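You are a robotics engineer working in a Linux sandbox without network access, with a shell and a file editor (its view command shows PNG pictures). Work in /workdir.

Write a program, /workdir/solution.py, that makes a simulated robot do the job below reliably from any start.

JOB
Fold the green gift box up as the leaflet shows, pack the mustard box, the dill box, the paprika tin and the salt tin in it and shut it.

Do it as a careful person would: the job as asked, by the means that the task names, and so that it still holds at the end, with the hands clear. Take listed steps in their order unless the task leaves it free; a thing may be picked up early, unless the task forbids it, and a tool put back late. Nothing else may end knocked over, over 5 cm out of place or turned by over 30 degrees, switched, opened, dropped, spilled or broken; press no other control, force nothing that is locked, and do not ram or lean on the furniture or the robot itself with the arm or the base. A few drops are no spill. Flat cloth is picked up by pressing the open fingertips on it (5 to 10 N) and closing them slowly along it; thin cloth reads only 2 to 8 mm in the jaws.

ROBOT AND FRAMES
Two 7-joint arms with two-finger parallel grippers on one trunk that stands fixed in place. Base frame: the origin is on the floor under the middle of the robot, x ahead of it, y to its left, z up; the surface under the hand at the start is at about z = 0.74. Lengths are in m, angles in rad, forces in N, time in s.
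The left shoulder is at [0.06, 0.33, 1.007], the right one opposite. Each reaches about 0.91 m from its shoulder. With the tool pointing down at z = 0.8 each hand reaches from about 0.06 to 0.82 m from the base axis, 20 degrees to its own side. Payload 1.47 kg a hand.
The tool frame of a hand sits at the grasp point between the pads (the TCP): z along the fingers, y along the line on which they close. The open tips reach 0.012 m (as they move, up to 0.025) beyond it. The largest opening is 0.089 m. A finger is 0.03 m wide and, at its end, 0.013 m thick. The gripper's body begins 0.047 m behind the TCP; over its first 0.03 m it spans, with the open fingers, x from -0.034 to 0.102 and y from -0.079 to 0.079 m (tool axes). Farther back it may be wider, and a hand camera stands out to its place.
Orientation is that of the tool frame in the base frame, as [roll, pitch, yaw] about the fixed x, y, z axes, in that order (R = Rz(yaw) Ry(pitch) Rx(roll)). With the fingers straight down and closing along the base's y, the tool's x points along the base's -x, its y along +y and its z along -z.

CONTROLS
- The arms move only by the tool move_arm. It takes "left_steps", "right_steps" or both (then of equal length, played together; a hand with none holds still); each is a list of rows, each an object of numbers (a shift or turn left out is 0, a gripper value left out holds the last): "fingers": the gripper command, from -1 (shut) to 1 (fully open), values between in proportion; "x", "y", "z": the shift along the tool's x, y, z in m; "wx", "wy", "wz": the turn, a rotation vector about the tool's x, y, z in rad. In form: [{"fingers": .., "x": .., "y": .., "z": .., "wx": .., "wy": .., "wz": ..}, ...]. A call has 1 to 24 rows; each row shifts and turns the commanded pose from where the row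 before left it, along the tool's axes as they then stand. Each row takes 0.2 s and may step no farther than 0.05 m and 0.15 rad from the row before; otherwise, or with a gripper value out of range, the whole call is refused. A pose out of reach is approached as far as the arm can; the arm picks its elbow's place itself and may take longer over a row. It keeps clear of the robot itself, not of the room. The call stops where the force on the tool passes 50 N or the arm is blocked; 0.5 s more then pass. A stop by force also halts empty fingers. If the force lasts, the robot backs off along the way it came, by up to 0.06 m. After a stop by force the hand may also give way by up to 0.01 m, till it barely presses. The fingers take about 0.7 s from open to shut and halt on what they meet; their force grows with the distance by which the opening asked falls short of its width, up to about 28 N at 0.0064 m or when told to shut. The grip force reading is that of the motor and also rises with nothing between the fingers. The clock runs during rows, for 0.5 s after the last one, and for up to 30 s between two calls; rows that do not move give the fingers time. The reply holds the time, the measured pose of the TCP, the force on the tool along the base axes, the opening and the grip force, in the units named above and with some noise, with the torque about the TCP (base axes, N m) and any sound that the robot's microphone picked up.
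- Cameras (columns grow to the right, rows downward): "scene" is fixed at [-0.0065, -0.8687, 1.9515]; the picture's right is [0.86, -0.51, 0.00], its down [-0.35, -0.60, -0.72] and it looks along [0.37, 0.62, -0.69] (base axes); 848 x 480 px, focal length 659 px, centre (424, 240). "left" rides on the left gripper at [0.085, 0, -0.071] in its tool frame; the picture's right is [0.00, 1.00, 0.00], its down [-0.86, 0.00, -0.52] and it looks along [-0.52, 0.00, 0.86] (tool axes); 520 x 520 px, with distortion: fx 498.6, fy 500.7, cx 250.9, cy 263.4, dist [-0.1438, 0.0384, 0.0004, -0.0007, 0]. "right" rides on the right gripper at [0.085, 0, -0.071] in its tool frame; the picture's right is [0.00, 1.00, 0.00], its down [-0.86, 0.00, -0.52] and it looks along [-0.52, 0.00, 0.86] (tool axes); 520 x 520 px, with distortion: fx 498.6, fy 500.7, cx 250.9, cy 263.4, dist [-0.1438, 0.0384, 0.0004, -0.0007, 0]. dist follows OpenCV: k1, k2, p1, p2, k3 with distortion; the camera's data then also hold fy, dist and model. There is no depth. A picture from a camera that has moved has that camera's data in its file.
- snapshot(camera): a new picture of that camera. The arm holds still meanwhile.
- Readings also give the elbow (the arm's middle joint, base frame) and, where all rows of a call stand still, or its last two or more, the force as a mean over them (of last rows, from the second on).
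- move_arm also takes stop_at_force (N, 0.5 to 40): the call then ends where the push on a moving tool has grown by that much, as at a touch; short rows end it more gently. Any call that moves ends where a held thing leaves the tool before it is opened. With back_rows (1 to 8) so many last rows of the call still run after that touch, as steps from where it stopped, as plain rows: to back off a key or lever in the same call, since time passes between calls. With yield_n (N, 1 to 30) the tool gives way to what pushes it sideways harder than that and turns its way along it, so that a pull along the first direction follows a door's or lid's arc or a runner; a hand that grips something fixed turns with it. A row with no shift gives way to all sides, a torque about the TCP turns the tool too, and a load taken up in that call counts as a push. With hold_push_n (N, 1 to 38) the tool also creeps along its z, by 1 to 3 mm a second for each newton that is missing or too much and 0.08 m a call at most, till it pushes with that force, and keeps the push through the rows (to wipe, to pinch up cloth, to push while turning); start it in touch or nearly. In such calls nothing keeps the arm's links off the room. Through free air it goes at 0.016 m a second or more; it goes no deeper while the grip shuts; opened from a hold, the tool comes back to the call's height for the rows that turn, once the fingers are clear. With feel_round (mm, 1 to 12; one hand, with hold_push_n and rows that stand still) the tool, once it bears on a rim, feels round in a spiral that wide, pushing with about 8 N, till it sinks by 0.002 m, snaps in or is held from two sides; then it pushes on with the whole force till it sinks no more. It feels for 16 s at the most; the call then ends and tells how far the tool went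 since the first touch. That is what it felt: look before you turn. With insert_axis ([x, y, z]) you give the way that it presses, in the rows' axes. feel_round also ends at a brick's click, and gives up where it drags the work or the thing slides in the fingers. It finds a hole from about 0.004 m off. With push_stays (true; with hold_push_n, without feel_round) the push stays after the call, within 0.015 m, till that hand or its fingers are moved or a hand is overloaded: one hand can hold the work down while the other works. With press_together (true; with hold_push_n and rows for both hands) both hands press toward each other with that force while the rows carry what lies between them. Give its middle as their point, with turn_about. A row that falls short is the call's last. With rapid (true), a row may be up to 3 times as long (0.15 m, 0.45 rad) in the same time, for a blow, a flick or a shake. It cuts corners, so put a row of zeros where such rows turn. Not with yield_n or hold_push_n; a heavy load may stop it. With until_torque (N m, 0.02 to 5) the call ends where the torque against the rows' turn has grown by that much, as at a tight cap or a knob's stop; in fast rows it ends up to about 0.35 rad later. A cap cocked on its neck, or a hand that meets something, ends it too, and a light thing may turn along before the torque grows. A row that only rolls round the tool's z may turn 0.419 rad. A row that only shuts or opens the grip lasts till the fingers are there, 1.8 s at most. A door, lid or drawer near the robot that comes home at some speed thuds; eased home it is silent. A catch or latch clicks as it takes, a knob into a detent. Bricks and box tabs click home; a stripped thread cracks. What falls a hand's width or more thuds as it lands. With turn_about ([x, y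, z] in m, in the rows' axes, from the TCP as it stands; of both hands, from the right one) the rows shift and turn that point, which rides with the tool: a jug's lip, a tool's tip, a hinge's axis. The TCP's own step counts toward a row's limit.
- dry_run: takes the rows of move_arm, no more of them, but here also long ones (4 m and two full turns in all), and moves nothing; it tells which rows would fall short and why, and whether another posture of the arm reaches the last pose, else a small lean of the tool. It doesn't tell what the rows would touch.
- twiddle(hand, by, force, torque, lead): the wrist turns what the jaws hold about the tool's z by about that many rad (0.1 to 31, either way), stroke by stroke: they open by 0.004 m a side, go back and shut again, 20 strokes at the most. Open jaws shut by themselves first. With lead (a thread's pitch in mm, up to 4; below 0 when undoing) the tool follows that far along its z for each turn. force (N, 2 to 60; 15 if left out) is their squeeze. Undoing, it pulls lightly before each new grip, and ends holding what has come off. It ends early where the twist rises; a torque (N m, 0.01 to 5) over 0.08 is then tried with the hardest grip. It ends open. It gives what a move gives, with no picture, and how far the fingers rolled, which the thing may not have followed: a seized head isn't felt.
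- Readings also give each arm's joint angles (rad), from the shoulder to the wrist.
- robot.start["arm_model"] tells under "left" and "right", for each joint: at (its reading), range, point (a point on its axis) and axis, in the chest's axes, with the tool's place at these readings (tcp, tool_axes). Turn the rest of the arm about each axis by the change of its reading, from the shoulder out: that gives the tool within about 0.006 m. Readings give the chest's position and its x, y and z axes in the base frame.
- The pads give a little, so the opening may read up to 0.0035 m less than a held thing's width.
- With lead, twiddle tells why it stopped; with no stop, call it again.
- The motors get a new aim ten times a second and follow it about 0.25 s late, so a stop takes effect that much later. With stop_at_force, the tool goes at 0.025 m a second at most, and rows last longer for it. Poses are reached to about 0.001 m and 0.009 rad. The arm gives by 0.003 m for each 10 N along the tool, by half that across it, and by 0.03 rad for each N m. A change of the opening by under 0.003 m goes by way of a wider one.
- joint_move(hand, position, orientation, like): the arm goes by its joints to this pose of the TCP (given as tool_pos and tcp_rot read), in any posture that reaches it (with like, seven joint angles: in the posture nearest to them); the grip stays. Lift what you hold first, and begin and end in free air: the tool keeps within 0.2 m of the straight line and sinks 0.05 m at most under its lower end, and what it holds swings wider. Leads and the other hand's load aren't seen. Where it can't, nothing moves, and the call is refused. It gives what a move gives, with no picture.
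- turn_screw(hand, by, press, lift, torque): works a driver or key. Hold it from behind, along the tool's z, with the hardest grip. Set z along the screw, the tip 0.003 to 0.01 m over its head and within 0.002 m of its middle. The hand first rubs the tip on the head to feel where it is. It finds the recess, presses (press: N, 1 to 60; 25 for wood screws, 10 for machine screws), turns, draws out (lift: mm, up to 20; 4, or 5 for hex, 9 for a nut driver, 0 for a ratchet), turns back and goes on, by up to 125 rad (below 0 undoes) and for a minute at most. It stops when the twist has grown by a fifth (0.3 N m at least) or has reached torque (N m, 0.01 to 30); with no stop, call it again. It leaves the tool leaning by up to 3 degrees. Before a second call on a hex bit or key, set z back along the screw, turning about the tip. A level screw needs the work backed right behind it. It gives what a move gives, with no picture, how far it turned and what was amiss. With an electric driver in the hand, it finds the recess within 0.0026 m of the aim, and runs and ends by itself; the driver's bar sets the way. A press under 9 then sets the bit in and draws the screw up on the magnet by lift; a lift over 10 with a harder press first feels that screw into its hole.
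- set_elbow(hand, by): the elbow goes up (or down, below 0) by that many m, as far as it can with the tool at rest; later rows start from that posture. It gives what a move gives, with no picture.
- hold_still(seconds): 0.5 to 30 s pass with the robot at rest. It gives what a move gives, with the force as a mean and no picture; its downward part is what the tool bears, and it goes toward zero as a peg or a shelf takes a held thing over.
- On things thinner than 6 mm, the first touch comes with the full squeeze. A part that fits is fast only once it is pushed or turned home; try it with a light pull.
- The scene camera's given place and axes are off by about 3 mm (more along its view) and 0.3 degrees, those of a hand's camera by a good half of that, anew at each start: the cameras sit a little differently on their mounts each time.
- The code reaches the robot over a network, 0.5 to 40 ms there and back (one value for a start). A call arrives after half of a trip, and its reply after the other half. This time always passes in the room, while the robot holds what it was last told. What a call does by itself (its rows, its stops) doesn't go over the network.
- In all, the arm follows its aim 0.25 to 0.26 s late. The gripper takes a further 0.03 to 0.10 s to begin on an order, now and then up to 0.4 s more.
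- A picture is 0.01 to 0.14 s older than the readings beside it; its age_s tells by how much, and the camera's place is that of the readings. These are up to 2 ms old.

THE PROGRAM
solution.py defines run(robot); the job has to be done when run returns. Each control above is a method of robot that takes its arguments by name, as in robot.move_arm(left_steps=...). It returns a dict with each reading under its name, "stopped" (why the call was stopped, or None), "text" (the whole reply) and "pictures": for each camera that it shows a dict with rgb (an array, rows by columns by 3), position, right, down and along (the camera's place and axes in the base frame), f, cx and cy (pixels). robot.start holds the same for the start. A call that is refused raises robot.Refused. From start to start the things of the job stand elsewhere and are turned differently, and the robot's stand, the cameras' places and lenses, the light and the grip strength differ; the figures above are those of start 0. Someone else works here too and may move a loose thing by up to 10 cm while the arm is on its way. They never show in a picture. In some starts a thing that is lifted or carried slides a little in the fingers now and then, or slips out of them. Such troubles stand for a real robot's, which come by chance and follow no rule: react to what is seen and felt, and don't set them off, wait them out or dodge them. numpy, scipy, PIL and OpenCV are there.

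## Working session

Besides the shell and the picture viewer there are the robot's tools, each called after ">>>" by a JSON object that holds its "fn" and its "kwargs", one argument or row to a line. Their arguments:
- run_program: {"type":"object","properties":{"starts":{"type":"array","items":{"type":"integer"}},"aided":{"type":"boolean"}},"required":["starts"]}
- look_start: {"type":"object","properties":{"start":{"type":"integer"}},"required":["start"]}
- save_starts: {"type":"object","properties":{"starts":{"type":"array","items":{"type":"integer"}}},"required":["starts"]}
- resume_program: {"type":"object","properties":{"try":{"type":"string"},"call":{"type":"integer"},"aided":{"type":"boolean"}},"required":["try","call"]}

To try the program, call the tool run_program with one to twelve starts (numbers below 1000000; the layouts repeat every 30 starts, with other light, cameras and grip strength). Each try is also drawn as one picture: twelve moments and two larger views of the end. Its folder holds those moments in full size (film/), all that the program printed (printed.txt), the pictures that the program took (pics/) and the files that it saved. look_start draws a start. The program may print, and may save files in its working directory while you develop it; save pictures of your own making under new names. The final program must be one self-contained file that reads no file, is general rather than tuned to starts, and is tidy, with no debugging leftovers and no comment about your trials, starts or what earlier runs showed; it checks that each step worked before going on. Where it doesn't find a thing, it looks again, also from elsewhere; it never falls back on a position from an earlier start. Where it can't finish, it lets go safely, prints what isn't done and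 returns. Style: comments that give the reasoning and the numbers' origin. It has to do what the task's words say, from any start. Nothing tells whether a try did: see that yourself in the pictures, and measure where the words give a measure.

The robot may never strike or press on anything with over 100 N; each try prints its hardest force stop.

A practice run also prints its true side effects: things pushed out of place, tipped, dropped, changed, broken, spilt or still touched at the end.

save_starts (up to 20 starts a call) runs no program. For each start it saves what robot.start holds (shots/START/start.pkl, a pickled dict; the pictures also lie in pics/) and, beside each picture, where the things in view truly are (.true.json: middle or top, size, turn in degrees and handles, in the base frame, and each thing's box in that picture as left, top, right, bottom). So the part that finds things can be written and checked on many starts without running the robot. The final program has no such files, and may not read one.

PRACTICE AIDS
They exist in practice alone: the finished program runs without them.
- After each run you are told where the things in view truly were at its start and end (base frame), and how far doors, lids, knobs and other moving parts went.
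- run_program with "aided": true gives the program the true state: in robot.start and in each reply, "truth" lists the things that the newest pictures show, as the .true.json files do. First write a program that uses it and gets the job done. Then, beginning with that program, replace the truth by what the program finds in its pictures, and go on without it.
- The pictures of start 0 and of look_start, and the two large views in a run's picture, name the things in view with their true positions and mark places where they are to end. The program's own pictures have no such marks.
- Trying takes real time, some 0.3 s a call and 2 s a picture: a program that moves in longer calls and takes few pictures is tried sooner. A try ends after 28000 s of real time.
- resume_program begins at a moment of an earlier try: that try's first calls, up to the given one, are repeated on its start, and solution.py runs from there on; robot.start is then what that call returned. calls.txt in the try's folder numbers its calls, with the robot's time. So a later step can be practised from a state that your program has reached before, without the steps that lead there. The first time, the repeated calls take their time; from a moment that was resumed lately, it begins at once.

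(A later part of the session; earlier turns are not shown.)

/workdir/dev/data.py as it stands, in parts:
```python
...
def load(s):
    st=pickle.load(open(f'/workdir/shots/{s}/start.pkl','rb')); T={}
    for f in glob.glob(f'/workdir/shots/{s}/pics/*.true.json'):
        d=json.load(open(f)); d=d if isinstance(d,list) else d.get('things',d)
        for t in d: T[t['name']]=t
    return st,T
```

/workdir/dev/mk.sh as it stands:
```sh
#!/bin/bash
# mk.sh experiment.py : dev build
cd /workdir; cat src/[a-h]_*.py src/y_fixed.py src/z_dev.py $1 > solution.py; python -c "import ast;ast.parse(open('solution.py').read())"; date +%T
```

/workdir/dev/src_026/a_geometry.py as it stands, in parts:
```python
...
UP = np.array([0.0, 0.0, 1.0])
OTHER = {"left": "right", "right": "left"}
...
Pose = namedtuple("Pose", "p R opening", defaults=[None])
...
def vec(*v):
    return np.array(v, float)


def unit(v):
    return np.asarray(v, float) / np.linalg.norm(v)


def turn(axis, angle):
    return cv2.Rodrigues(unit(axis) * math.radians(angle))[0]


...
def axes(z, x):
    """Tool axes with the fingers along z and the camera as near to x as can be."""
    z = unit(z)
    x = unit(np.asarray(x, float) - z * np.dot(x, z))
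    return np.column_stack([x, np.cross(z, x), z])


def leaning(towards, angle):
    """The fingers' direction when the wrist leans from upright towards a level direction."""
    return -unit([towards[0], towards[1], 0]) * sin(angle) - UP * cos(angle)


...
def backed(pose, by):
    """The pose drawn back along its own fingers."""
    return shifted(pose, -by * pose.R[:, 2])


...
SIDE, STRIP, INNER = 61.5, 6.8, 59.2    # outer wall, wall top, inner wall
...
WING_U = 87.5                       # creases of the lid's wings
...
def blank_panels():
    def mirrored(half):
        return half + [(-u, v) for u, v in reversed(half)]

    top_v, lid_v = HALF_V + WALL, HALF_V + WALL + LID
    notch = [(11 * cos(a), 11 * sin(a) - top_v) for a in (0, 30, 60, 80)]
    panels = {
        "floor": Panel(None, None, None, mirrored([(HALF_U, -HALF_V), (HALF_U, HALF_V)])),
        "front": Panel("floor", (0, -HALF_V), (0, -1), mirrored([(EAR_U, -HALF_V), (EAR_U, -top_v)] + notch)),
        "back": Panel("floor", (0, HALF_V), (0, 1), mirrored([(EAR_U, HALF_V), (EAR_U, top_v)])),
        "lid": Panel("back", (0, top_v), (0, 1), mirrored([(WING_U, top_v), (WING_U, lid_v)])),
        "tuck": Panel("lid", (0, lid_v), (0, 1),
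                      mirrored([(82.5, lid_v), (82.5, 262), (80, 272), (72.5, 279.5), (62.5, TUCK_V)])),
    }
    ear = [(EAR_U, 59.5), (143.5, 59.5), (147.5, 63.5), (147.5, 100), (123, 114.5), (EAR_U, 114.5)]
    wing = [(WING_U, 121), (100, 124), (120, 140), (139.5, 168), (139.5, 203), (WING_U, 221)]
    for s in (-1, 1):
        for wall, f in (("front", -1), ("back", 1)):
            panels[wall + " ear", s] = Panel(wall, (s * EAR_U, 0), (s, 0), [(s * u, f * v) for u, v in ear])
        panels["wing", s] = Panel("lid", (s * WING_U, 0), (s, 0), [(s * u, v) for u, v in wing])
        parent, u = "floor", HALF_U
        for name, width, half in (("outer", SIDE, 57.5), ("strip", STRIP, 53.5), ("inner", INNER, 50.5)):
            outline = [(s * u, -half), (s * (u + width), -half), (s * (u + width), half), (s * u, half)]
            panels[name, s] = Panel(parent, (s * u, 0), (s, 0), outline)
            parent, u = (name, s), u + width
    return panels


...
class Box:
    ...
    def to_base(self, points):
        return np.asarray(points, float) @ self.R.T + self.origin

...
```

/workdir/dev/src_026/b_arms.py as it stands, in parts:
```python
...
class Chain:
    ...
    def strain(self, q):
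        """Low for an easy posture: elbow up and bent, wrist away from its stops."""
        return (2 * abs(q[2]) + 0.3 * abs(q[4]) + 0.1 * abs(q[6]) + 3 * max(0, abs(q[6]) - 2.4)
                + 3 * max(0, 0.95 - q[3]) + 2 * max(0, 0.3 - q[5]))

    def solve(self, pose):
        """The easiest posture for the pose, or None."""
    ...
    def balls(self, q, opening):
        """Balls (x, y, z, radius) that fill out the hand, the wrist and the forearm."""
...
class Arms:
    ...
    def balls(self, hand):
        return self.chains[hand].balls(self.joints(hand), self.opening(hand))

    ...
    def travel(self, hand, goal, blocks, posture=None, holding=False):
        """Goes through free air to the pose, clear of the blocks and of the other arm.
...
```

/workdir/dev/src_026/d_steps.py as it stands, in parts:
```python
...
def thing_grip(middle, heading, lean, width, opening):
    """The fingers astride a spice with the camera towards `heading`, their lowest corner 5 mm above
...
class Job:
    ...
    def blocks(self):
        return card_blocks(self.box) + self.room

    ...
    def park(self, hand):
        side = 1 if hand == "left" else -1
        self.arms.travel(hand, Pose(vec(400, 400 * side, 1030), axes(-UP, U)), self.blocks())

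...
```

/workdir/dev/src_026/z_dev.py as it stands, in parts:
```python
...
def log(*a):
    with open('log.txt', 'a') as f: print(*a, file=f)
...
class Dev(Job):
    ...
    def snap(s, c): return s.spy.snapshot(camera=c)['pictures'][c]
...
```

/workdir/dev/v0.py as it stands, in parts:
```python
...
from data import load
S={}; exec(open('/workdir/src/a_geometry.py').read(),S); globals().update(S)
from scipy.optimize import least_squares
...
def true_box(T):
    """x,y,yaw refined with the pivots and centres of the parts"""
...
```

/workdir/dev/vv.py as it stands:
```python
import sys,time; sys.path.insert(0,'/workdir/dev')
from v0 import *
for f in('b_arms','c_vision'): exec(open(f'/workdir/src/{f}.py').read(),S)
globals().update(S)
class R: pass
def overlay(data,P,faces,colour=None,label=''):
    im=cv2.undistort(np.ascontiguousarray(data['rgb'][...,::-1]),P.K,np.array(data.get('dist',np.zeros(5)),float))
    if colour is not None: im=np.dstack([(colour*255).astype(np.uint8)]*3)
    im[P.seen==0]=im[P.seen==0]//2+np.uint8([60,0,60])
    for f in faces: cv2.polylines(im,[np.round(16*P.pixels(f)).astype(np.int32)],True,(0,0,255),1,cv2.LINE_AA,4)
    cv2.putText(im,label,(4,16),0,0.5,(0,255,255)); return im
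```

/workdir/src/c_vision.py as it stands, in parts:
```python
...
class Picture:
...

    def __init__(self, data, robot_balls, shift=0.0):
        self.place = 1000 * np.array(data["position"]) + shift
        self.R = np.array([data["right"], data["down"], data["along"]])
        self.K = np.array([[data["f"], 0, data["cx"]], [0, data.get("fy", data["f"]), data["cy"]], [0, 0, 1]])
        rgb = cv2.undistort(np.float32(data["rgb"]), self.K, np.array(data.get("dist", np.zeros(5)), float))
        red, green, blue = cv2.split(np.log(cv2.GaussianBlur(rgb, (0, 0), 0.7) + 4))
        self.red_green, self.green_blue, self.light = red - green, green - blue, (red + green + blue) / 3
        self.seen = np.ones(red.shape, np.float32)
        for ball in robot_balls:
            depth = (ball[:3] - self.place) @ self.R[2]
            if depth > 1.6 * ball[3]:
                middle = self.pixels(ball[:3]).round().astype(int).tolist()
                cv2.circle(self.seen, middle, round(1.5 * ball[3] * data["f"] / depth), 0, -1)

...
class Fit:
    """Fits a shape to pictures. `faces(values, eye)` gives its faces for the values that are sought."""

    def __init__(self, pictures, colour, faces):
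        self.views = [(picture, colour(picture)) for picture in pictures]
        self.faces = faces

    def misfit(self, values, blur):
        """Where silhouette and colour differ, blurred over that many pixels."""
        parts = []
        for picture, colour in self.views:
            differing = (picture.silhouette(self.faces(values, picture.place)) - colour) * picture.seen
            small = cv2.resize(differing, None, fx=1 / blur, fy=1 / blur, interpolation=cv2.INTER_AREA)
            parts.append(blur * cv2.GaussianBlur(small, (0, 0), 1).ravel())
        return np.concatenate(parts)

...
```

View /tmp/m.png

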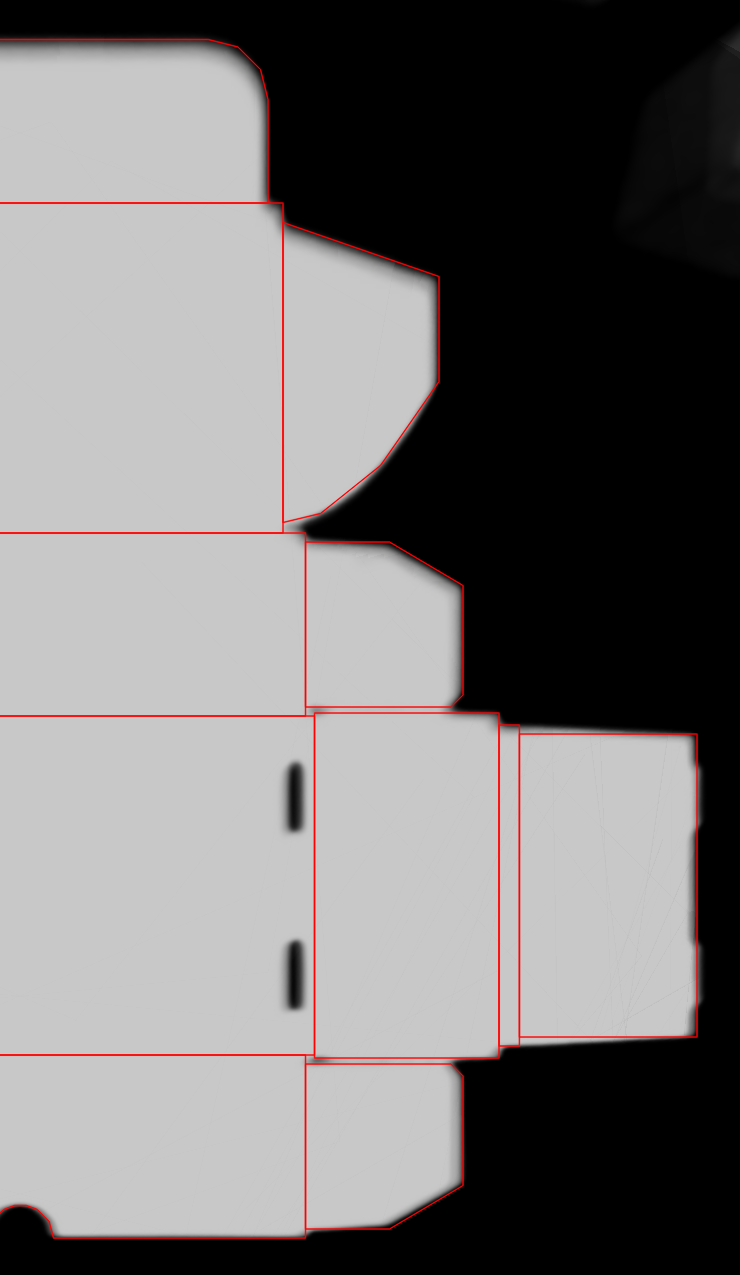

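```bash
cd /workdir; python - <<'E'
import re
p='src/a_geometry.py'; s=open(p).read()
s=s.replace('''wing = [(WING_U, 121), (100, 124), (120, 140), (139.5, 168), (139.5, 203), (WING_U, 221)]''',
'''wing = [(WING_U, 119), (103, 124.5), (121, 139.5), (139, 166), (139, 202), (WING_U, 220)]''')
s=s.replace('''        for name, width, half in (("outer", SIDE, 57.5), ("strip", STRIP, 53.5), ("inner", INNER, 50.5)):
            outline = [(s * u, -half), (s * (u + width), -half), (s * (u + width), half), (s * u, half)]''',
'''        for name, width, near, far in (("outer", SIDE, 57.5, 57.5), ("strip", STRIP, 53.5, 53.5), ("inner", INNER, 53.5, 50.5)):
            outline = [(s * u, -near), (s * (u + width), -far), (s * (u + width), far), (s * u, near)]''')
open(p,'w').write(s)
p='src/c_vision.py'; s=open(p).read()
s=s.replace('''        self.place = 1000 * np.array(data["position"]) + shift
        self.R = np.array([data["right"], data["down"], data["along"]])
''','''        self.R = np.array([data["right"], data["down"], data["along"]])
        self.place = 1000 * np.array(data["position"]) + shift @ self.R
''').replace("robot_balls, shift=0.0)","robot_balls, shift)")
s=s.replace("self.faces(values, picture.place)","self.faces(values, picture)").replace("`faces(values, eye)`","`faces(values, picture)`")
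open(p,'w').write(s)
E
git init -q 2>/dev/null; cat > .gitignore <<'E'
runs
shots
pics
start0
*.png
__pycache__
E
git add -A >/dev/null; git -c user.name=a -c user.email=a@b commit -qm "vision basics" ; 
cat > dev/x5.py <<'E'
import pickle
def view_pose(target, heading, towards, tilt, distance):
    along = leaning(towards, tilt)
    R = axes(along, heading) @ turn(V, 31.2)
    return Pose(target - along * distance - R @ vec(85, 0, -71), R, 89)
def look(j, hand, target, turns=(0,), distance=420):
    chain = j.arms.chains[hand]; away = unit((target - chain.shoulder) * [1, 1, 0])
    for tilt in (0, 10, 20, 30, 40):
        c = []
        for t in turns:
            pose = view_pose(target, turn(UP, t) @ away, -away, tilt, distance); q = chain.solve(pose)
            if q is not None and chain.strain(q) < 1.2: c.append((chain.strain(q), t, pose, q))
        if c: break
    _, t, pose, q = min(c, key=lambda c: c[0])
    j.arms.travel(hand, pose, j.blocks(), q); log('look', hand, tilt, t, q, j.arms.reading['t'])
    return keep(j, hand)
def keep(j, hand):
    d = j.snap(hand); j.kept.append((hand, d, np.vstack([j.arms.balls(h) for h in OTHER]), dict(j.spy.truth)))
def experiment(j):
    j.kept = []; j.true_box(); T = j.spy.truth
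    for c in ('left', 'right', 'scene'): j.kept.append((c, j.spy.start['pictures'][c], np.vstack([j.arms.balls(h) for h in OTHER]), dict(T)))
    mid = j.box.to_base((0, 50, 0))
    try:
        j.park('right')
        look(j, 'left', mid, (110, -110)); look(j, 'left', mid); j.park('left')
        look(j, 'right', mid)
        N = ('mustard box', 'dill box', 'paprika tin', 'salt tin')
        look(j, 'right', vec(640, j.box.y - 420, 744))
        for n in N:
            p = 1000 * np.array(T[n]['centre']); chain = j.arms.chains['right']
            hs = [T[n]['yaw'], T[n]['yaw'] + 180] if 'box' in n else range(0, 360, 30)
            c = [(chain.strain(q) + 0.02 * abs(l), h, l, pose, q) for l in (0, 15, -15, 30, -30) for h in hs
                 for pose in [backed(thing_grip(p, h, l, 42, 66), 65)] for q in [chain.solve(pose)] if q is not None]
            _, h, l, pose, q = min(c, key=lambda c: c[0])
            j.arms.travel('right', pose, j.blocks(), q); log(n, h, l, q); keep(j, 'right')
    finally:
        pickle.dump(j.kept, open('kept.pkl', 'wb'))
E
dev/mk.sh dev/x5.py; for s in 7 4 21 25; do (cd /tmp; python /workdir/dev/fake.py $s 2>&1 | tail -3); done
```

```text
13:48:43
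  jump left [0.5 0.3 1. ] [-1.2  0.3  1.  -0.1  0.4 -0.  -0.2]
  J7 left t6 [ 0.1 -0.2 -0.   2.  -0.   1.3 -2.9]
t 28.599999999999948
t 41.20000000000003
t 35.59999999999995
t 37.89999999999999bash: git: command not found
bash: git: command not found
```

>>> {"fn": "run_program", "kwargs": {
  "starts": [37,34,55,39,42,51,59,43],
  "aided": true
}}

```text
start 37: the program ran to its end; ended at 41 s after 20 calls; force stops 0; side effects: none; picture: runs/027_start37/film.png
truly, at the start (base frame, m): green gift box middle [0.575, 0.326, 0.741], turned -86.0 degrees; mustard box middle [0.738, -0.123, 0.753], turned 160.0 degrees; green gift box inside top [0.579, 0.326, 0.743], turned -86.0 degrees; dill box middle [0.656, -0.006, 0.753], turned 160.0 degrees; paprika tin middle [0.627, -0.076, 0.753], turned 151.0 degrees; salt tin middle [0.767, -0.053, 0.753], turned 151.0 degrees; green gift box front wall middle [0.488, 0.319, 0.741], turned to 0.0 degrees (shut 90.0, open 0.0); green gift box right front ear middle [0.498, 0.2, 0.741], turned to -0.0 degrees (shut 90.0, open 0.0); green gift box right outer wall middle [0.584, 0.197, 0.741], turned to -0.0 degrees (shut 90.0, open 0.0); green gift box left front ear middle [0.48, 0.439, 0.741], turned to -0.0 degrees (shut 90.0, open 0.0); green gift box right wall top middle [0.587, 0.163, 0.741], turned to 0.0 degrees (shut 90.0, open 0.0); green gift box right inner wall middle [0.589, 0.13, 0.741], turned to 0.0 degrees (shut 90.0, open 0.0); green gift box left outer wall middle [0.565, 0.454, 0.741], turned to -0.0 degrees (shut 90.0, open 0.0); green gift box back wall middle [0.662, 0.332, 0.741], turned to -0.0 degrees (shut 90.0, open 0.0); green gift box right back ear middle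 [0.669, 0.213, 0.741], turned to 0.0 degrees (shut 90.0, open 0.0); green gift box left wall top middle [0.563, 0.488, 0.741], turned to 0.0 degrees (shut 90.0, open 0.0)
truly, at the end (base frame, m): green gift box middle [0.575, 0.326, 0.741], turned -86.0 degrees; mustard box middle [0.738, -0.123, 0.753], turned 160.0 degrees; green gift box inside top [0.579, 0.326, 0.743], turned -86.0 degrees; dill box middle [0.656, -0.006, 0.753], turned 160.0 degrees; paprika tin middle [0.627, -0.076, 0.753], turned 151.0 degrees; salt tin middle [0.767, -0.053, 0.753], turned 151.0 degrees; seasoning tray middle [0.697, -0.064, 0.746], turned 157.0 degrees; green gift box right inner wall middle [0.589, 0.13, 0.741], turned to 0.0 degrees (shut 90.0, open 0.0); box leaflet middle [0.989, 0.088, 0.873], turned -92.0 degrees; green gift box right wall top middle [0.587, 0.163, 0.741], turned to 0.0 degrees (shut 90.0, open 0.0); green gift box left front ear middle [0.48, 0.439, 0.741], turned to -0.0 degrees (shut 90.0, open 0.0); green gift box right back ear middle [0.669, 0.213, 0.741], turned to 0.0 degrees (shut 90.0, open 0.0); green gift box right lid wing middle [0.756, 0.229, 0.741], turned to 0.0 degrees (shut 90.0, open 0.0); green gift box front wall middle [0.488, 0.319, 0.741], turned to 0.0 degrees (shut 90.0, open 0.0); green gift box right outer wall middle [0.584, 0.197, 0.741], turned to -0.0 degrees (shut 90.0, open 0.0); green gift box left outer wall middle [0.565, 0.454, 0.741], turned to -0.0 degrees (shut 90.0, open 0.0)
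truly, parts that move: green gift box front wall turns from 90 (shut) to 0 (open) degrees: 0 at the start, 0 to 0 on the way, 0 at the end; green gift box right front ear turns from 90 (shut) to 0 (open) degrees: -0 at the start, -0 to -0 on the way, -0 at the end; green gift box right outer wall turns from 90 (shut) to 0 (open) degrees: -0 at the start, -0 to -0 on the way, -0 at the end; green gift box left front ear turns from 90 (shut) to 0 (open) degrees: -0 at the start, -0 to -0 on the way, -0 at the end; green gift box right wall top turns from 90 (shut) to 0 (open) degrees: 0 at the start, 0 to 0 on the way, 0 at the end; green gift box right inner wall turns from 90 (shut) to 0 (open) degrees: 0 at the start, 0 to 0 on the way, 0 at the end; green gift box left outer wall turns from 90 (shut) to 0 (open) degrees: -0 at the start, -0 to -0 on the way, -0 at the end; green gift box back wall turns from 90 (shut) to 0 (open) degrees: -0 at the start, -0 to -0 on the way, -0 at the end

start 34: the program ran to its end; ended at 52 s after 21 calls; force stops 0; side effects: none; picture: runs/027_start34/film.png
truly, at the start (base frame, m): green gift box middle [0.563, -0.05, 0.741], turned 47.0 degrees; mustard box middle [0.688, -0.418, 0.753], turned -125.0 degrees; green gift box inside top [0.56, -0.048, 0.743], turned 47.0 degrees; dill box middle [0.554, -0.465, 0.753], turned -125.0 degrees; paprika tin middle [0.613, -0.512, 0.753], turned -134.0 degrees; salt tin middle [0.628, -0.371, 0.753], turned -134.0 degrees; seasoning tray middle [0.621, -0.441, 0.746], turned -128.0 degrees; green gift box left lid wing middle [0.361, -0.013, 0.741], turned to 0.0 degrees (shut 90.0, open 0.0); green gift box left back ear middle [0.419, -0.08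, 0.741], turned to 0.0 degrees (shut 90.0, open 0.0); green gift box lid middle [0.436, 0.067, 0.741], turned to -0.0 degrees (shut 90.0, open 0.0); green gift box back wall middle [0.499, 0.009, 0.741], turned to -0.0 degrees (shut 90.0, open 0.0); green gift box left outer wall middle [0.475, -0.145, 0.741], turned to -0.0 degrees (shut 90.0, open 0.0); green gift box left wall top middle [0.453, -0.17, 0.741], turned to 0.0 degrees (shut 90.0, open 0.0); green gift box left inner wall middle [0.43, -0.195, 0.741], turned to 0.0 degrees (shut 90.0, open 0.0); green gift box tuck flap middle [0.376, 0.122, 0.741], turned to -0.0 degrees (shut 90.0, open 0.0); green gift box left front ear middle [0.545, -0.197, 0.741], turned to -0.0 degrees (shut 90.0, open 0.0)
truly, at the end (base frame, m): green gift box middle [0.563, -0.05, 0.741], turned 47.0 degrees; mustard box middle [0.688, -0.418, 0.753], turned -125.0 degrees; green gift box inside top [0.56, -0.048, 0.743], turned 47.0 degrees; dill box middle [0.554, -0.465, 0.753], turned -125.0 degrees; paprika tin middle [0.613, -0.512, 0.753], turned -134.0 degrees; salt tin middle [0.628, -0.371, 0.753], turned -134.0 degrees; seasoning tray middle [0.621, -0.441, 0.746], turned -128.0 degrees; green gift box left front ear middle [0.545, -0.197, 0.741], turned to -0.0 degrees (shut 90.0, open 0.0); green gift box front wall middle [0.627, -0.109, 0.741], turned to 0.0 degrees (shut 90.0, open 0.0); green gift box left inner wall middle [0.43, -0.195, 0.741], turned to 0.0 degrees (shut 90.0, open 0.0); green gift box left wall top middle [0.453, -0.17, 0.741], turned to 0.0 degrees (shut 90.0, open 0.0); green gift box left outer wall middle [0.475, -0.145, 0.741], turned to -0.0 degrees (shut 90.0, open 0.0);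 green gift box left back ear middle [0.419, -0.08, 0.741], turned to 0.0 degrees (shut 90.0, open 0.0); green gift box right front ear middle [0.707, -0.02, 0.741], turned to -0.0 degrees (shut 90.0, open 0.0); green gift box right lid wing middle [0.51, 0.148, 0.741], turned to 0.0 degrees (shut 90.0, open 0.0); green gift box tuck flap middle [0.376, 0.122, 0.741], turned to -0.0 degrees (shut 90.0, open 0.0)
truly, parts that move: green gift box left lid wing turns from 90 (shut) to 0 (open) degrees: 0 at the start, 0 to 0 on the way, 0 at the end; green gift box left back ear turns from 90 (shut) to 0 (open) degrees: 0 at the start, 0 to 0 on the way, 0 at the end; green gift box lid turns from 90 (shut) to 0 (open) degrees: -0 at the start, -0 to -0 on the way, -0 at the end; green gift box back wall turns from 90 (shut) to 0 (open) degrees: -0 at the start, -0 to -0 on the way, -0 at the end; green gift box left outer wall turns from 90 (shut) to 0 (open) degrees: -0 at the start, -0 to -0 on the way, -0 at the end; green gift box left wall top turns from 90 (shut) to 0 (open) degrees: 0 at the start, 0 to 0 on the way, 0 at the end; green gift box left inner wall turns from 90 (shut) to 0 (open) degrees: 0 at the start, 0 to 0 on the way, 0 at the end; green gift box tuck flap turns from 90 (shut) to 0 (open) degrees: -0 at the start, -0 to -0 on the way, -0 at the end

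start 55: the program ran to its end; ended at 40 s after 21 calls; force stops 0; side effects: none; picture: runs/027_start55/film.png
truly, at the start (base frame, m): green gift box middle [0.598, 0.339, 0.741], turned -68.0 degrees; mustard box middle [0.612, -0.033, 0.753], turned -9.0 degrees; green gift box inside top [0.602, 0.34, 0.743], turned -68.0 degrees; dill box middle [0.713, -0.132, 0.753], turned -9.0 degrees; paprika tin middle [0.729, -0.058, 0.753], turned -18.0 degrees; salt tin middle [0.596, -0.107, 0.753], turned -18.0 degrees; green gift box front wall middle [0.518, 0.306, 0.741], turned to 0.0 degrees (shut 90.0, open 0.0); green gift box left front ear middle [0.473, 0.417, 0.741], turned to -0.0 degrees (shut 90.0, open 0.0); green gift box left outer wall middle [0.549, 0.458, 0.741], turned to -0.0 degrees (shut 90.0, open 0.0); green gift box back wall middle [0.679, 0.372, 0.741], turned to -0.0 degrees (shut 90.0, open 0.0); green gift box right front ear middle [0.564, 0.195, 0.741], turned to -0.0 degrees (shut 90.0, open 0.0); green gift box left wall top middle [0.536, 0.49, 0.741], turned to 0.0 degrees (shut 90.0, open 0.0); green gift box right outer wall middle [0.647, 0.219, 0.741], turned to -0.0 degrees (shut 90.0, open 0.0); green gift box left back ear middle [0.632, 0.482, 0.741], turned to 0.0 degrees (shut 90.0, open 0.0); seasoning tray middle [0.662, -0.082, 0.746], turned -12.0 degrees; green gift box left inner wall middle [0.523, 0.52, 0.741], turned to 0.0 degrees (shut 90.0, open 0.0)
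truly, at the end (base frame, m): green gift box middle [0.598, 0.339, 0.741], turned -68.0 degrees; mustard box middle [0.612, -0.033, 0.753], turned -9.0 degrees; green gift box inside top [0.602, 0.34, 0.743], turned -68.0 degrees; dill box middle [0.713, -0.132, 0.753], turned -9.0 degrees; paprika tin middle [0.729, -0.058, 0.753], turned -18.0 degrees; salt tin middle [0.596, -0.107, 0.753], turned -18.0 degrees; seasoning tray middle [0.662, -0.082, 0.746], turned -12.0 degrees; green gift box right inner wall middle [0.672, 0.157, 0.741], turned to 0.0 degrees (shut 90.0, open 0.0); green gift box left front ear middle [0.473, 0.417, 0.741], turned to -0.0 degrees (shut 90.0, open 0.0); green gift box right wall top middle [0.66, 0.188, 0.741], turned to 0.0 degrees (shut 90.0, open 0.0); green gift box right front ear middle [0.564, 0.195, 0.741], turned to -0.0 degrees (shut 90.0, open 0.0); green gift box front wall middle [0.518, 0.306, 0.741], turned to 0.0 degrees (shut 90.0, open 0.0); green gift box left outer wall middle [0.549, 0.458, 0.741], turned to -0.0 degrees (shut 90.0, open 0.0); green gift box left wall top middle [0.536, 0.49, 0.741], turned to 0.0 degrees (shut 90.0, open 0.0); green gift box left inner wall middle [0.523, 0.52, 0.741], turned to 0.0 degrees (shut 90.0, open 0.0); green gift box right outer wall middle [0.647, 0.219, 0.741], turned to -0.0 degrees (shut 90.0, open 0.0)
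truly, parts that move: green gift box front wall turns from 90 (shut) to 0 (open) degrees: 0 at the start, 0 to 0 on the way, 0 at the end; green gift box left front ear turns from 90 (shut) to 0 (open) degrees: -0 at the start, -0 to -0 on the way, -0 at the end; green gift box left outer wall turns from 90 (shut) to 0 (open) degrees: -0 at the start, -0 to -0 on the way, -0 at the end; green gift box back wall turns from 90 (shut) to 0 (open) degrees: -0 at the start, -0 to -0 on the way, -0 at the end; green gift box right front ear turns from 90 (shut) to 0 (open) degrees: -0 at the start, -0 to -0 on the way, -0 at the end; green gift box left wall top turns from 90 (shut) to 0 (open) degrees: 0 at the start, 0 to 0 on the way, 0 at the end; green gift box right outer wall turns from 90 (shut) to 0 (open) degrees: -0 at the start, -0 to -0 on the way, -0 at the end; green gift box left back ear turns from 90 (shut) to 0 (open) degrees: 0 at the start, 0 to 0 on the way, 0 at the end

start 39: the program ran to its end; ended at 48 s after 21 calls; force stops 0; side effects: none; picture: runs/027_start39/film.png
truly, at the start (base frame, m): green gift box middle [0.558, 0.167, 0.741], turned -75.0 degrees; mustard box middle [0.634, -0.146, 0.753], turned 25.0 degrees; green gift box inside top [0.562, 0.168, 0.743], turned -75.0 degrees; dill box middle [0.774, -0.172, 0.753], turned 25.0 degrees; paprika tin middle [0.746, -0.102, 0.753], turned 16.0 degrees; salt tin middle [0.663, -0.217, 0.753], turned 16.0 degrees; green gift box front wall middle [0.474, 0.145, 0.741], turned to 0.0 degrees (shut 90.0, open 0.0); green gift box left front ear middle [0.445, 0.261, 0.741], turned to -0.0 degrees (shut 90.0, open 0.0); green gift box left outer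 wall middle [0.525, 0.291, 0.741], turned to -0.0 degrees (shut 90.0, open 0.0); green gift box right front ear middle [0.505, 0.029, 0.741], turned to -0.0 degrees (shut 90.0, open 0.0); green gift box left wall top middle [0.517, 0.324, 0.741], turned to 0.0 degrees (shut 90.0, open 0.0); green gift box left inner wall middle [0.508, 0.356, 0.741], turned to 0.0 degrees (shut 90.0, open 0.0); green gift box right outer wall middle [0.59, 0.042, 0.741], turned to -0.0 degrees (shut 90.0, open 0.0); green gift box back wall middle [0.642, 0.188, 0.741], turned to -0.0 degrees (shut 90.0, open 0.0); green gift box left back ear middle [0.61, 0.304, 0.741], turned to 0.0 degrees (shut 90.0, open 0.0); green gift box right wall top middle [0.599, 0.009, 0.741], turned to 0.0 degrees (shut 90.0, open 0.0)
truly, at the end (base frame, m): green gift box middle [0.558, 0.167, 0.741], turned -75.0 degrees; mustard box middle [0.634, -0.146, 0.753], turned 25.0 degrees; green gift box inside top [0.562, 0.168, 0.743], turned -75.0 degrees; dill box middle [0.774, -0.172, 0.753], turned 25.0 degrees; paprika tin middle [0.746, -0.102, 0.753], turned 16.0 degrees; salt tin middle [0.663, -0.217, 0.753], turned 16.0 degrees; seasoning tray middle [0.704, -0.159, 0.746], turned 22.0 degrees; green gift box right inner wall middle [0.607, -0.023, 0.741], turned to 0.0 degrees (shut 90.0, open 0.0); green gift box right wall top middle [0.599, 0.009, 0.741], turned to 0.0 degrees (shut 90.0, open 0.0); green gift box right outer wall middle [0.59, 0.042, 0.741], turned to -0.0 degrees (shut 90.0, open 0.0); green gift box right back ear middle [0.671, 0.072, 0.741], turned to 0.0 degrees (shut 90.0, open 0.0); green gift box right front ear middle [0.505, 0.029, 0.741], turned to -0.0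 degrees (shut 90.0, open 0.0); green gift box left inner wall middle [0.508, 0.356, 0.741], turned to 0.0 degrees (shut 90.0, open 0.0); green gift box left wall top middle [0.517, 0.324, 0.741], turned to 0.0 degrees (shut 90.0, open 0.0); green gift box left front ear middle [0.445, 0.261, 0.741], turned to -0.0 degrees (shut 90.0, open 0.0); green gift box left outer wall middle [0.525, 0.291, 0.741], turned to -0.0 degrees (shut 90.0, open 0.0)
truly, parts that move: green gift box front wall turns from 90 (shut) to 0 (open) degrees: 0 at the start, 0 to 0 on the way, 0 at the end; green gift box left front ear turns from 90 (shut) to 0 (open) degrees: -0 at the start, -0 to -0 on the way, -0 at the end; green gift box left outer wall turns from 90 (shut) to 0 (open) degrees: -0 at the start, -0 to -0 on the way, -0 at the end; green gift box right front ear turns from 90 (shut) to 0 (open) degrees: -0 at the start, -0 to -0 on the way, -0 at the end; green gift box left wall top turns from 90 (shut) to 0 (open) degrees: 0 at the start, 0 to 0 on the way, 0 at the end; green gift box left inner wall turns from 90 (shut) to 0 (open) degrees: 0 at the start, 0 to 0 on the way, 0 at the end; green gift box right outer wall turns from 90 (shut) to 0 (open) degrees: -0 at the start, -0 to -0 on the way, -0 at the end; green gift box back wall turns from 90 (shut) to 0 (open) degrees: -0 at the start, -0 to -0 on the way, -0 at the end

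start 42: the program ran to its end; ended at 55 s after 22 calls; force stops 0; side effects: none; picture: runs/027_start42/film.png
truly, at the start (base frame, m): green gift box middle [0.547, 0.198, 0.741], turned -80.0 degrees; mustard box middle [0.753, -0.125, 0.753], turned -125.0 degrees; green gift box inside top [0.551, 0.198, 0.743], turned -80.0 degrees; dill box middle [0.62, -0.174, 0.753], turned -125.0 degrees; paprika tin middle [0.68, -0.22, 0.753], turned -134.0 degrees; salt tin middle [0.693, -0.079, 0.753], turned -134.0 degrees; seasoning tray middle [0.686, -0.149, 0.746], turned -128.0 degrees; green gift box front wall middle [0.462, 0.182, 0.741], turned to 0.0 degrees (shut 90.0, open 0.0); green gift box right inner wall middle [0.582, 0.005, 0.741], turned to 0.0 degrees (shut 90.0, open 0.0); green gift box right front ear middle [0.484, 0.065, 0.741], turned to -0.0 degrees (shut 90.0, open 0.0); green gift box left front ear middle [0.442, 0.301, 0.741], turned to -0.0 degrees (shut 90.0, open 0.0); green gift box right outer wall middle [0.57, 0.071, 0.741], turned to -0.0 degrees (shut 90.0, open 0.0); green gift box right wall top middle [0.576, 0.037, 0.741], turned to 0.0 degrees (shut 90.0, open 0.0); green gift box left outer wall middle [0.525, 0.325, 0.741], turned to -0.0 degrees (shut 90.0, open 0.0); green gift box left wall top middle [0.519, 0.358, 0.741], turned to 0.0 degrees (shut 90.0, open 0.0); green gift box back wall middle [0.633, 0.213, 0.741], turned to -0.0 degrees (shut 90.0, open 0.0)
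truly, at the end (base frame, m): green gift box middle [0.547, 0.198, 0.741], turned -80.0 degrees; mustard box middle [0.753, -0.125, 0.753], turned -125.0 degrees; green gift box inside top [0.551, 0.198, 0.743], turned -80.0 degrees; dill box middle [0.62, -0.174, 0.753], turned -125.0 degrees; paprika tin middle [0.68, -0.22, 0.753], turned -134.0 degrees; salt tin middle [0.693, -0.079, 0.753], turned -134.0 degrees; seasoning tray middle [0.686, -0.149, 0.746], turned -128.0 degrees; green gift box right inner wall middle [0.582, 0.005, 0.741], turned to 0.0 degrees (shut 90.0, open 0.0); green gift box right wall top middle [0.576, 0.037, 0.741], turned to 0.0 degrees (shut 90.0, open 0.0); green gift box right back ear middle [0.653, 0.095, 0.741], turned to 0.0 degrees (shut 90.0, open 0.0); green gift box right outer wall middle [0.57, 0.071, 0.741], turned to -0.0 degrees (shut 90.0, open 0.0); green gift box right lid wing middle [0.737, 0.12, 0.741], turned to 0.0 degrees (shut 90.0, open 0.0); green gift box right front ear middle [0.484, 0.065, 0.741], turned to -0.0 degrees (shut 90.0, open 0.0); green gift box left front ear middle [0.442, 0.301, 0.741], turned to -0.0 degrees (shut 90.0, open 0.0); green gift box left inner wall middle [0.513, 0.391, 0.741], turned to 0.0 degrees (shut 90.0, open 0.0); green gift box back wall middle [0.633, 0.213, 0.741], turned to -0.0 degrees (shut 90.0, open 0.0)
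truly, parts that move: green gift box front wall turns from 90 (shut) to 0 (open) degrees: 0 at the start, 0 to 0 on the way, 0 at the end; green gift box right inner wall turns from 90 (shut) to 0 (open) degrees: 0 at the start, 0 to 0 on the way, 0 at the end; green gift box right front ear turns from 90 (shut) to 0 (open) degrees: -0 at the start, -0 to -0 on the way, -0 at the end; green gift box left front ear turns from 90 (shut) to 0 (open) degrees: -0 at the start, -0 to -0 on the way, -0 at the end; green gift box right outer wall turns from 90 (shut) to 0 (open) degrees: -0 at the start, -0 to -0 on the way, -0 at the end; green gift box right wall top turns from 90 (shut) to 0 (open) degrees: 0 at the start, 0 to 0 on the way, 0 at the end; green gift box left outer wall turns from 90 (shut) to 0 (open) degrees: -0 at the start, -0 to -0 on the way, -0 at the end; green gift box left wall top turns from 90 (shut) to 0 (open) degrees: 0 at the start, 0 to 0 on the way, 0 at the end

start 51: the program ran to its end; ended at 49 s after 22 calls; force stops 0; side effects: none; picture: runs/027_start51/film.png
truly, at the start (base frame, m): green gift box middle [0.582, 0.114, 0.741], turned -74.0 degrees; mustard box middle [0.679, -0.301, 0.753], turned -16.0 degrees; green gift box inside top [0.586, 0.115, 0.743], turned -74.0 degrees; dill box middle [0.768, -0.412, 0.753], turned -16.0 degrees; paprika tin middle [0.792, -0.34, 0.753], turned -25.0 degrees; salt tin middle [0.654, -0.373, 0.753], turned -25.0 degrees; green gift box front wall middle [0.498, 0.089, 0.741], turned to 0.0 degrees (shut 90.0, open 0.0); green gift box right front ear middle [0.533, -0.026, 0.741], turned to -0.0 degrees (shut 90.0, open 0.0); green gift box left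 front ear middle [0.466, 0.205, 0.741], turned to -0.0 degrees (shut 90.0, open 0.0); green gift box right outer wall middle [0.618, -0.01, 0.741], turned to -0.0 degrees (shut 90.0, open 0.0); green gift box left outer wall middle [0.545, 0.237, 0.741], turned to -0.0 degrees (shut 90.0, open 0.0); green gift box right wall top middle [0.628, -0.043, 0.741], turned to 0.0 degrees (shut 90.0, open 0.0); green gift box back wall middle [0.665, 0.138, 0.741], turned to -0.0 degrees (shut 90.0, open 0.0); green gift box left wall top middle [0.536, 0.27, 0.741], turned to 0.0 degrees (shut 90.0, open 0.0); green gift box right inner wall middle [0.637, -0.075, 0.741], turned to 0.0 degrees (shut 90.0, open 0.0); seasoning tray middle [0.723, -0.356, 0.746], turned -19.0 degrees
truly, at the end (base frame, m): green gift box middle [0.582, 0.114, 0.741], turned -74.0 degrees; mustard box middle [0.679, -0.301, 0.753], turned -16.0 degrees; green gift box inside top [0.586, 0.115, 0.743], turned -74.0 degrees; dill box middle [0.768, -0.412, 0.753], turned -16.0 degrees; paprika tin middle [0.792, -0.34, 0.753], turned -25.0 degrees; salt tin middle [0.654, -0.373, 0.753], turned -25.0 degrees; seasoning tray middle [0.723, -0.356, 0.746], turned -19.0 degrees; green gift box right inner wall middle [0.637, -0.075, 0.741], turned to 0.0 degrees (shut 90.0, open 0.0); green gift box left inner wall middle [0.526, 0.302, 0.741], turned to 0.0 degrees (shut 90.0, open 0.0); green gift box left wall top middle [0.536, 0.27, 0.741], turned to 0.0 degrees (shut 90.0, open 0.0); green gift box right wall top middle [0.628, -0.043, 0.741], turned to 0.0 degrees (shut 90.0, open 0.0); green gift box left front ear middle [0.466, 0.205, 0.741], turned to -0.0 degrees (shut 90.0, open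 0.0); green gift box left outer wall middle [0.545, 0.237, 0.741], turned to -0.0 degrees (shut 90.0, open 0.0); green gift box right outer wall middle [0.618, -0.01, 0.741], turned to -0.0 degrees (shut 90.0, open 0.0); green gift box right front ear middle [0.533, -0.026, 0.741], turned to -0.0 degrees (shut 90.0, open 0.0); green gift box left back ear middle [0.63, 0.253, 0.741], turned to 0.0 degrees (shut 90.0, open 0.0)
truly, parts that move: green gift box front wall turns from 90 (shut) to 0 (open) degrees: 0 at the start, 0 to 0 on the way, 0 at the end; green gift box right front ear turns from 90 (shut) to 0 (open) degrees: -0 at the start, -0 to -0 on the way, -0 at the end; green gift box left front ear turns from 90 (shut) to 0 (open) degrees: -0 at the start, -0 to -0 on the way, -0 at the end; green gift box right outer wall turns from 90 (shut) to 0 (open) degrees: -0 at the start, -0 to -0 on the way, -0 at the end; green gift box left outer wall turns from 90 (shut) to 0 (open) degrees: -0 at the start, -0 to -0 on the way, -0 at the end; green gift box right wall top turns from 90 (shut) to 0 (open) degrees: 0 at the start, 0 to 0 on the way, 0 at the end; green gift box back wall turns from 90 (shut) to 0 (open) degrees: -0 at the start, -0 to -0 on the way, -0 at the end; green gift box left wall top turns from 90 (shut) to 0 (open) degrees: 0 at the start, 0 to 0 on the way, 0 at the end

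start 59: the program ran to its end; ended at 51 s after 22 calls; force stops 0; side effects: none; picture: runs/027_start59/film.png
truly, at the start (base frame, m): green gift box middle [0.598, 0.102, 0.741], turned -66.0 degrees; mustard box middle [0.767, -0.253, 0.753], turned -123.0 degrees; green gift box inside top [0.601, 0.103, 0.743], turned -66.0 degrees; dill box middle [0.635, -0.306, 0.753], turned -123.0 degrees; paprika tin middle [0.697, -0.35, 0.753], turned -132.0 degrees; salt tin middle [0.706, -0.209, 0.753], turned -132.0 degrees; green gift box front wall middle [0.518, 0.066, 0.741], turned to 0.0 degrees (shut 90.0, open 0.0); green gift box left front ear middle [0.471, 0.176, 0.741], turned to -0.0 degrees (shut 90.0, open 0.0); green gift box right front ear middle [0.568, -0.043, 0.741], turned to -0.0 degrees (shut 90.0, open 0.0); green gift box left outer wall middle [0.545, 0.22, 0.741], turned to -0.0 degrees (shut 90.0, open 0.0); green gift box left wall top middle [0.532, 0.25, 0.741], turned to 0.0 degrees (shut 90.0, open 0.0); green gift box right outer wall middle [0.65, -0.016, 0.741], turned to -0.0 degrees (shut 90.0, open 0.0); green gift box left inner wall middle [0.518, 0.281, 0.741], turned to 0.0 degrees (shut 90.0, open 0.0); green gift box back wall middle [0.677, 0.137, 0.741], turned to -0.0 degrees (shut 90.0, open 0.0); green gift box right wall top middle [0.664, -0.047, 0.741], turned to 0.0 degrees (shut 90.0, open 0.0); green gift box left back ear middle [0.627, 0.246, 0.741], turned to 0.0 degrees (shut 90.0, open 0.0)
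truly, at the end (base frame, m): green gift box middle [0.598, 0.102, 0.741], turned -66.0 degrees; mustard box middle [0.767, -0.253, 0.753], turned -123.0 degrees; green gift box inside top [0.601, 0.103, 0.743], turned -66.0 degrees; dill box middle [0.635, -0.306, 0.753], turned -123.0 degrees; salt tin middle [0.706, -0.209, 0.753], turned -132.0 degrees; seasoning tray middle [0.701, -0.28, 0.746], turned -126.0 degrees; green gift box right inner wall middle [0.677, -0.078, 0.741], turned to 0.0 degrees (shut 90.0, open 0.0); green gift box right wall top middle [0.664, -0.047, 0.741], turned to 0.0 degrees (shut 90.0, open 0.0); green gift box right outer wall middle [0.65, -0.016, 0.741], turned to -0.0 degrees (shut 90.0, open 0.0); green gift box right front ear middle [0.568, -0.043, 0.741], turned to -0.0 degrees (shut 90.0, open 0.0); green gift box right back ear middle [0.725, 0.027, 0.741], turned to 0.0 degrees (shut 90.0, open 0.0); green gift box right lid wing middle [0.8, 0.072, 0.741], turned to 0.0 degrees (shut 90.0, open 0.0); green gift box left inner wall middle [0.518, 0.281, 0.741], turned to 0.0 degrees (shut 90.0, open 0.0); green gift box front wall middle [0.518, 0.066, 0.741], turned to 0.0 degrees (shut 90.0, open 0.0); green gift box left wall top middle [0.532, 0.25, 0.741], turned to 0.0 degrees (shut 90.0, open 0.0); green gift box back wall middle [0.677, 0.137, 0.741], turned to -0.0 degrees (shut 90.0, open 0.0)
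truly, parts that move: green gift box front wall turns from 90 (shut) to 0 (open) degrees: 0 at the start, 0 to 0 on the way, 0 at the end; green gift box left front ear turns from 90 (shut) to 0 (open) degrees: -0 at the start, -0 to -0 on the way, -0 at the end; green gift box right front ear turns from 90 (shut) to 0 (open) degrees: -0 at the start, -0 to -0 on the way, -0 at the end; green gift box left outer wall turns from 90 (shut) to 0 (open) degrees: -0 at the start, -0 to -0 on the way, -0 at the end; green gift box left wall top turns from 90 (shut) to 0 (open) degrees: 0 at the start, 0 to 0 on the way, 0 at the end; green gift box right outer wall turns from 90 (shut) to 0 (open) degrees: -0 at the start, -0 to -0 on the way, -0 at the end; green gift box left inner wall turns from 90 (shut) to 0 (open) degrees: 0 at the start, 0 to 0 on the way, 0 at the end; green gift box back wall turns from 90 (shut) to 0 (open) degrees: -0 at the start, -0 to -0 on the way, -0 at the end

start 43: the program ran to its end; ended at 59 s after 22 calls; force stops 0; side effects: none; picture: runs/027_start43/film.png
truly, at the start (base frame, m): green gift box middle [0.575, 0.347, 0.741], turned -111.0 degrees; mustard box middle [0.524, -0.257, 0.753], turned 98.0 degrees; green gift box inside top [0.579, 0.345, 0.743], turned -111.0 degrees; dill box middle [0.59, -0.131, 0.753], turned 98.0 degrees; paprika tin middle [0.514, -0.138, 0.753], turned 89.0 degrees; salt tin middle [0.599, -0.251, 0.753], turned 89.0 degrees; seasoning tray middle [0.557, -0.194, 0.746], turned 95.0 degrees; green gift box right front ear middle [0.453, 0.265, 0.741], turned to -0.0 degrees (shut 90.0, open 0.0); green gift box right wall top middle [0.518, 0.194, 0.741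], turned to 0.0 degrees (shut 90.0, open 0.0); green gift box right outer wall middle [0.53, 0.226, 0.741], turned to -0.0 degrees (shut 90.0, open 0.0); green gift box right inner wall middle [0.507, 0.163, 0.741], turned to 0.0 degrees (shut 90.0, open 0.0); green gift box front wall middle [0.494, 0.377, 0.741], turned to 0.0 degrees (shut 90.0, open 0.0); green gift box right back ear middle [0.614, 0.204, 0.741], turned to 0.0 degrees (shut 90.0, open 0.0); green gift box back wall middle [0.657, 0.316, 0.741], turned to -0.0 degrees (shut 90.0, open 0.0); green gift box right lid wing middle [0.699, 0.183, 0.741], turned to 0.0 degrees (shut 90.0, open 0.0); green gift box left front ear middle [0.537, 0.489, 0.741], turned to -0.0 degrees (shut 90.0, open 0.0)
truly, at the end (base frame, m): green gift box middle [0.575, 0.347, 0.741], turned -111.0 degrees; mustard box middle [0.524, -0.257, 0.753], turned 98.0 degrees; green gift box inside top [0.579, 0.345, 0.743], turned -111.0 degrees; dill box middle [0.59, -0.131, 0.753], turned 98.0 degrees; paprika tin middle [0.514, -0.138, 0.753], turned 89.0 degrees; salt tin middle [0.599, -0.251, 0.753], turned 89.0 degrees; seasoning tray middle [0.557, -0.194, 0.746], turned 95.0 degrees; green gift box front wall middle [0.494, 0.377, 0.741], turned to 0.0 degrees (shut 90.0, open 0.0); green gift box right front ear middle [0.453, 0.265, 0.741], turned to -0.0 degrees (shut 90.0, open 0.0); green gift box left front ear middle [0.537, 0.489, 0.741], turned to -0.0 degrees (shut 90.0, open 0.0); green gift box right outer wall middle [0.53, 0.226, 0.741], turned to -0.0 degrees (shut 90.0, open 0.0); green gift box left outer wall middle [0.621, 0.468, 0.741], turned to -0.0 degrees (shut 90.0, open 0.0); green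 gift box right wall top middle [0.518, 0.194, 0.741], turned to 0.0 degrees (shut 90.0, open 0.0); green gift box left wall top middle [0.633, 0.499, 0.741], turned to 0.0 degrees (shut 90.0, open 0.0); green gift box right inner wall middle [0.507, 0.163, 0.741], turned to 0.0 degrees (shut 90.0, open 0.0); green gift box back wall middle [0.657, 0.316, 0.741], turned to -0.0 degrees (shut 90.0, open 0.0)
truly, parts that move: green gift box right front ear turns from 90 (shut) to 0 (open) degrees: -0 at the start, -0 to -0 on the way, -0 at the end; green gift box right wall top turns from 90 (shut) to 0 (open) degrees: 0 at the start, 0 to 0 on the way, 0 at the end; green gift box right outer wall turns from 90 (shut) to 0 (open) degrees: -0 at the start, -0 to -0 on the way, -0 at the end; green gift box right inner wall turns from 90 (shut) to 0 (open) degrees: 0 at the start, 0 to 0 on the way, 0 at the end; green gift box front wall turns from 90 (shut) to 0 (open) degrees: 0 at the start, 0 to 0 on the way, 0 at the end; green gift box right back ear turns from 90 (shut) to 0 (open) degrees: 0 at the start, 0 to 0 on the way, 0 at the end; green gift box back wall turns from 90 (shut) to 0 (open) degrees: -0 at the start, -0 to -0 on the way, -0 at the end; green gift box right lid wing turns from 90 (shut) to 0 (open) degrees: 0 at the start, 0 to 0 on the way, 0 at the end
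```

```bash
cd /workdir
cut -c1-110 runs/027_start37/log.txt runs/027_start34/log.txt; python - <<'E'
import pickle,glob,cv2,numpy as np
rows=[]
for d in sorted(glob.glob('/workdir/runs/027_*')):
    K=pickle.load(open(d+'/kept.pkl','rb')); rows.append(np.hstack([cv2.resize(k[1]['rgb'][...,::-1],(200,200),interpolation=cv2.INTER_AREA) for k in K[3:]]))
cv2.imwrite('/tmp/m.png',np.vstack(rows))
E
```

```text
   TEXT right joints allow a turn about the tool's z of: [4.189, -4.363] 
   TEXT left joints allow a turn about the tool's z of: [0.873, -5.236] 
look left 0 -110 [-0.3  0.7  0.   0.9  0.5  1.9 -2.1] 10.8
   TEXT taken 
look left 0 0 [ 0.  -0.2 -0.   2.2 -0.   0.6  0. ] 15.3
look right 10 0 [ 0.9  0.6  0.   1.3 -0.   0.5  0. ] 23.5
look right 0 0 [0.4 0.  0.  2.  0.  0.6 0. ] 27.9
mustard box 340.0 15 [ 0.4  0.7 -0.   1.4 -0.2  0.8  0.9]
dill box 340.0 0 [ 0.5  0.9  0.   1.1 -0.   1.1  0.9]
paprika tin 30 0 [ 0.4  0.6 -0.   1.5  0.   1.  -0.1]
salt tin 30 15 [ 0.4  0.9  0.   1.2  0.   0.8 -0.2]
   TEXT right joints allow a turn about the tool's z of: [3.84, -3.316] 
   TEXT left joints allow a turn about the tool's z of: [3.142, -2.967] 
look left 10 110 [ 0.9  0.3 -0.   1.5 -0.5  1.6  2.3] 18.2
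   TEXT taken 
look left 0 0 [ 0.6 -0.1 -0.   2.2 -0.   0.6  0. ] 22.5
look right 0 0 [ 0.6 -0.2  0.   2.2  0.   0.6 -0. ] 30.1
look right 0 0 [-0.2 -0.1  0.   2.1  0.   0.6 -0. ] 34.8
mustard box 55.0 0 [-0.1  0.7  0.   1.4 -0.   1.  -1.1]
dill box 55.0 0 [-0.3  0.3 -0.   2.   0.   0.8 -1.2]
paprika tin 330 0 [-0.3  0.5 -0.   1.7  0.   0.9  0.2]
salt tin 0 0 [-0.1  0.5  0.   1.8 -0.   0.9 -0.1]
```

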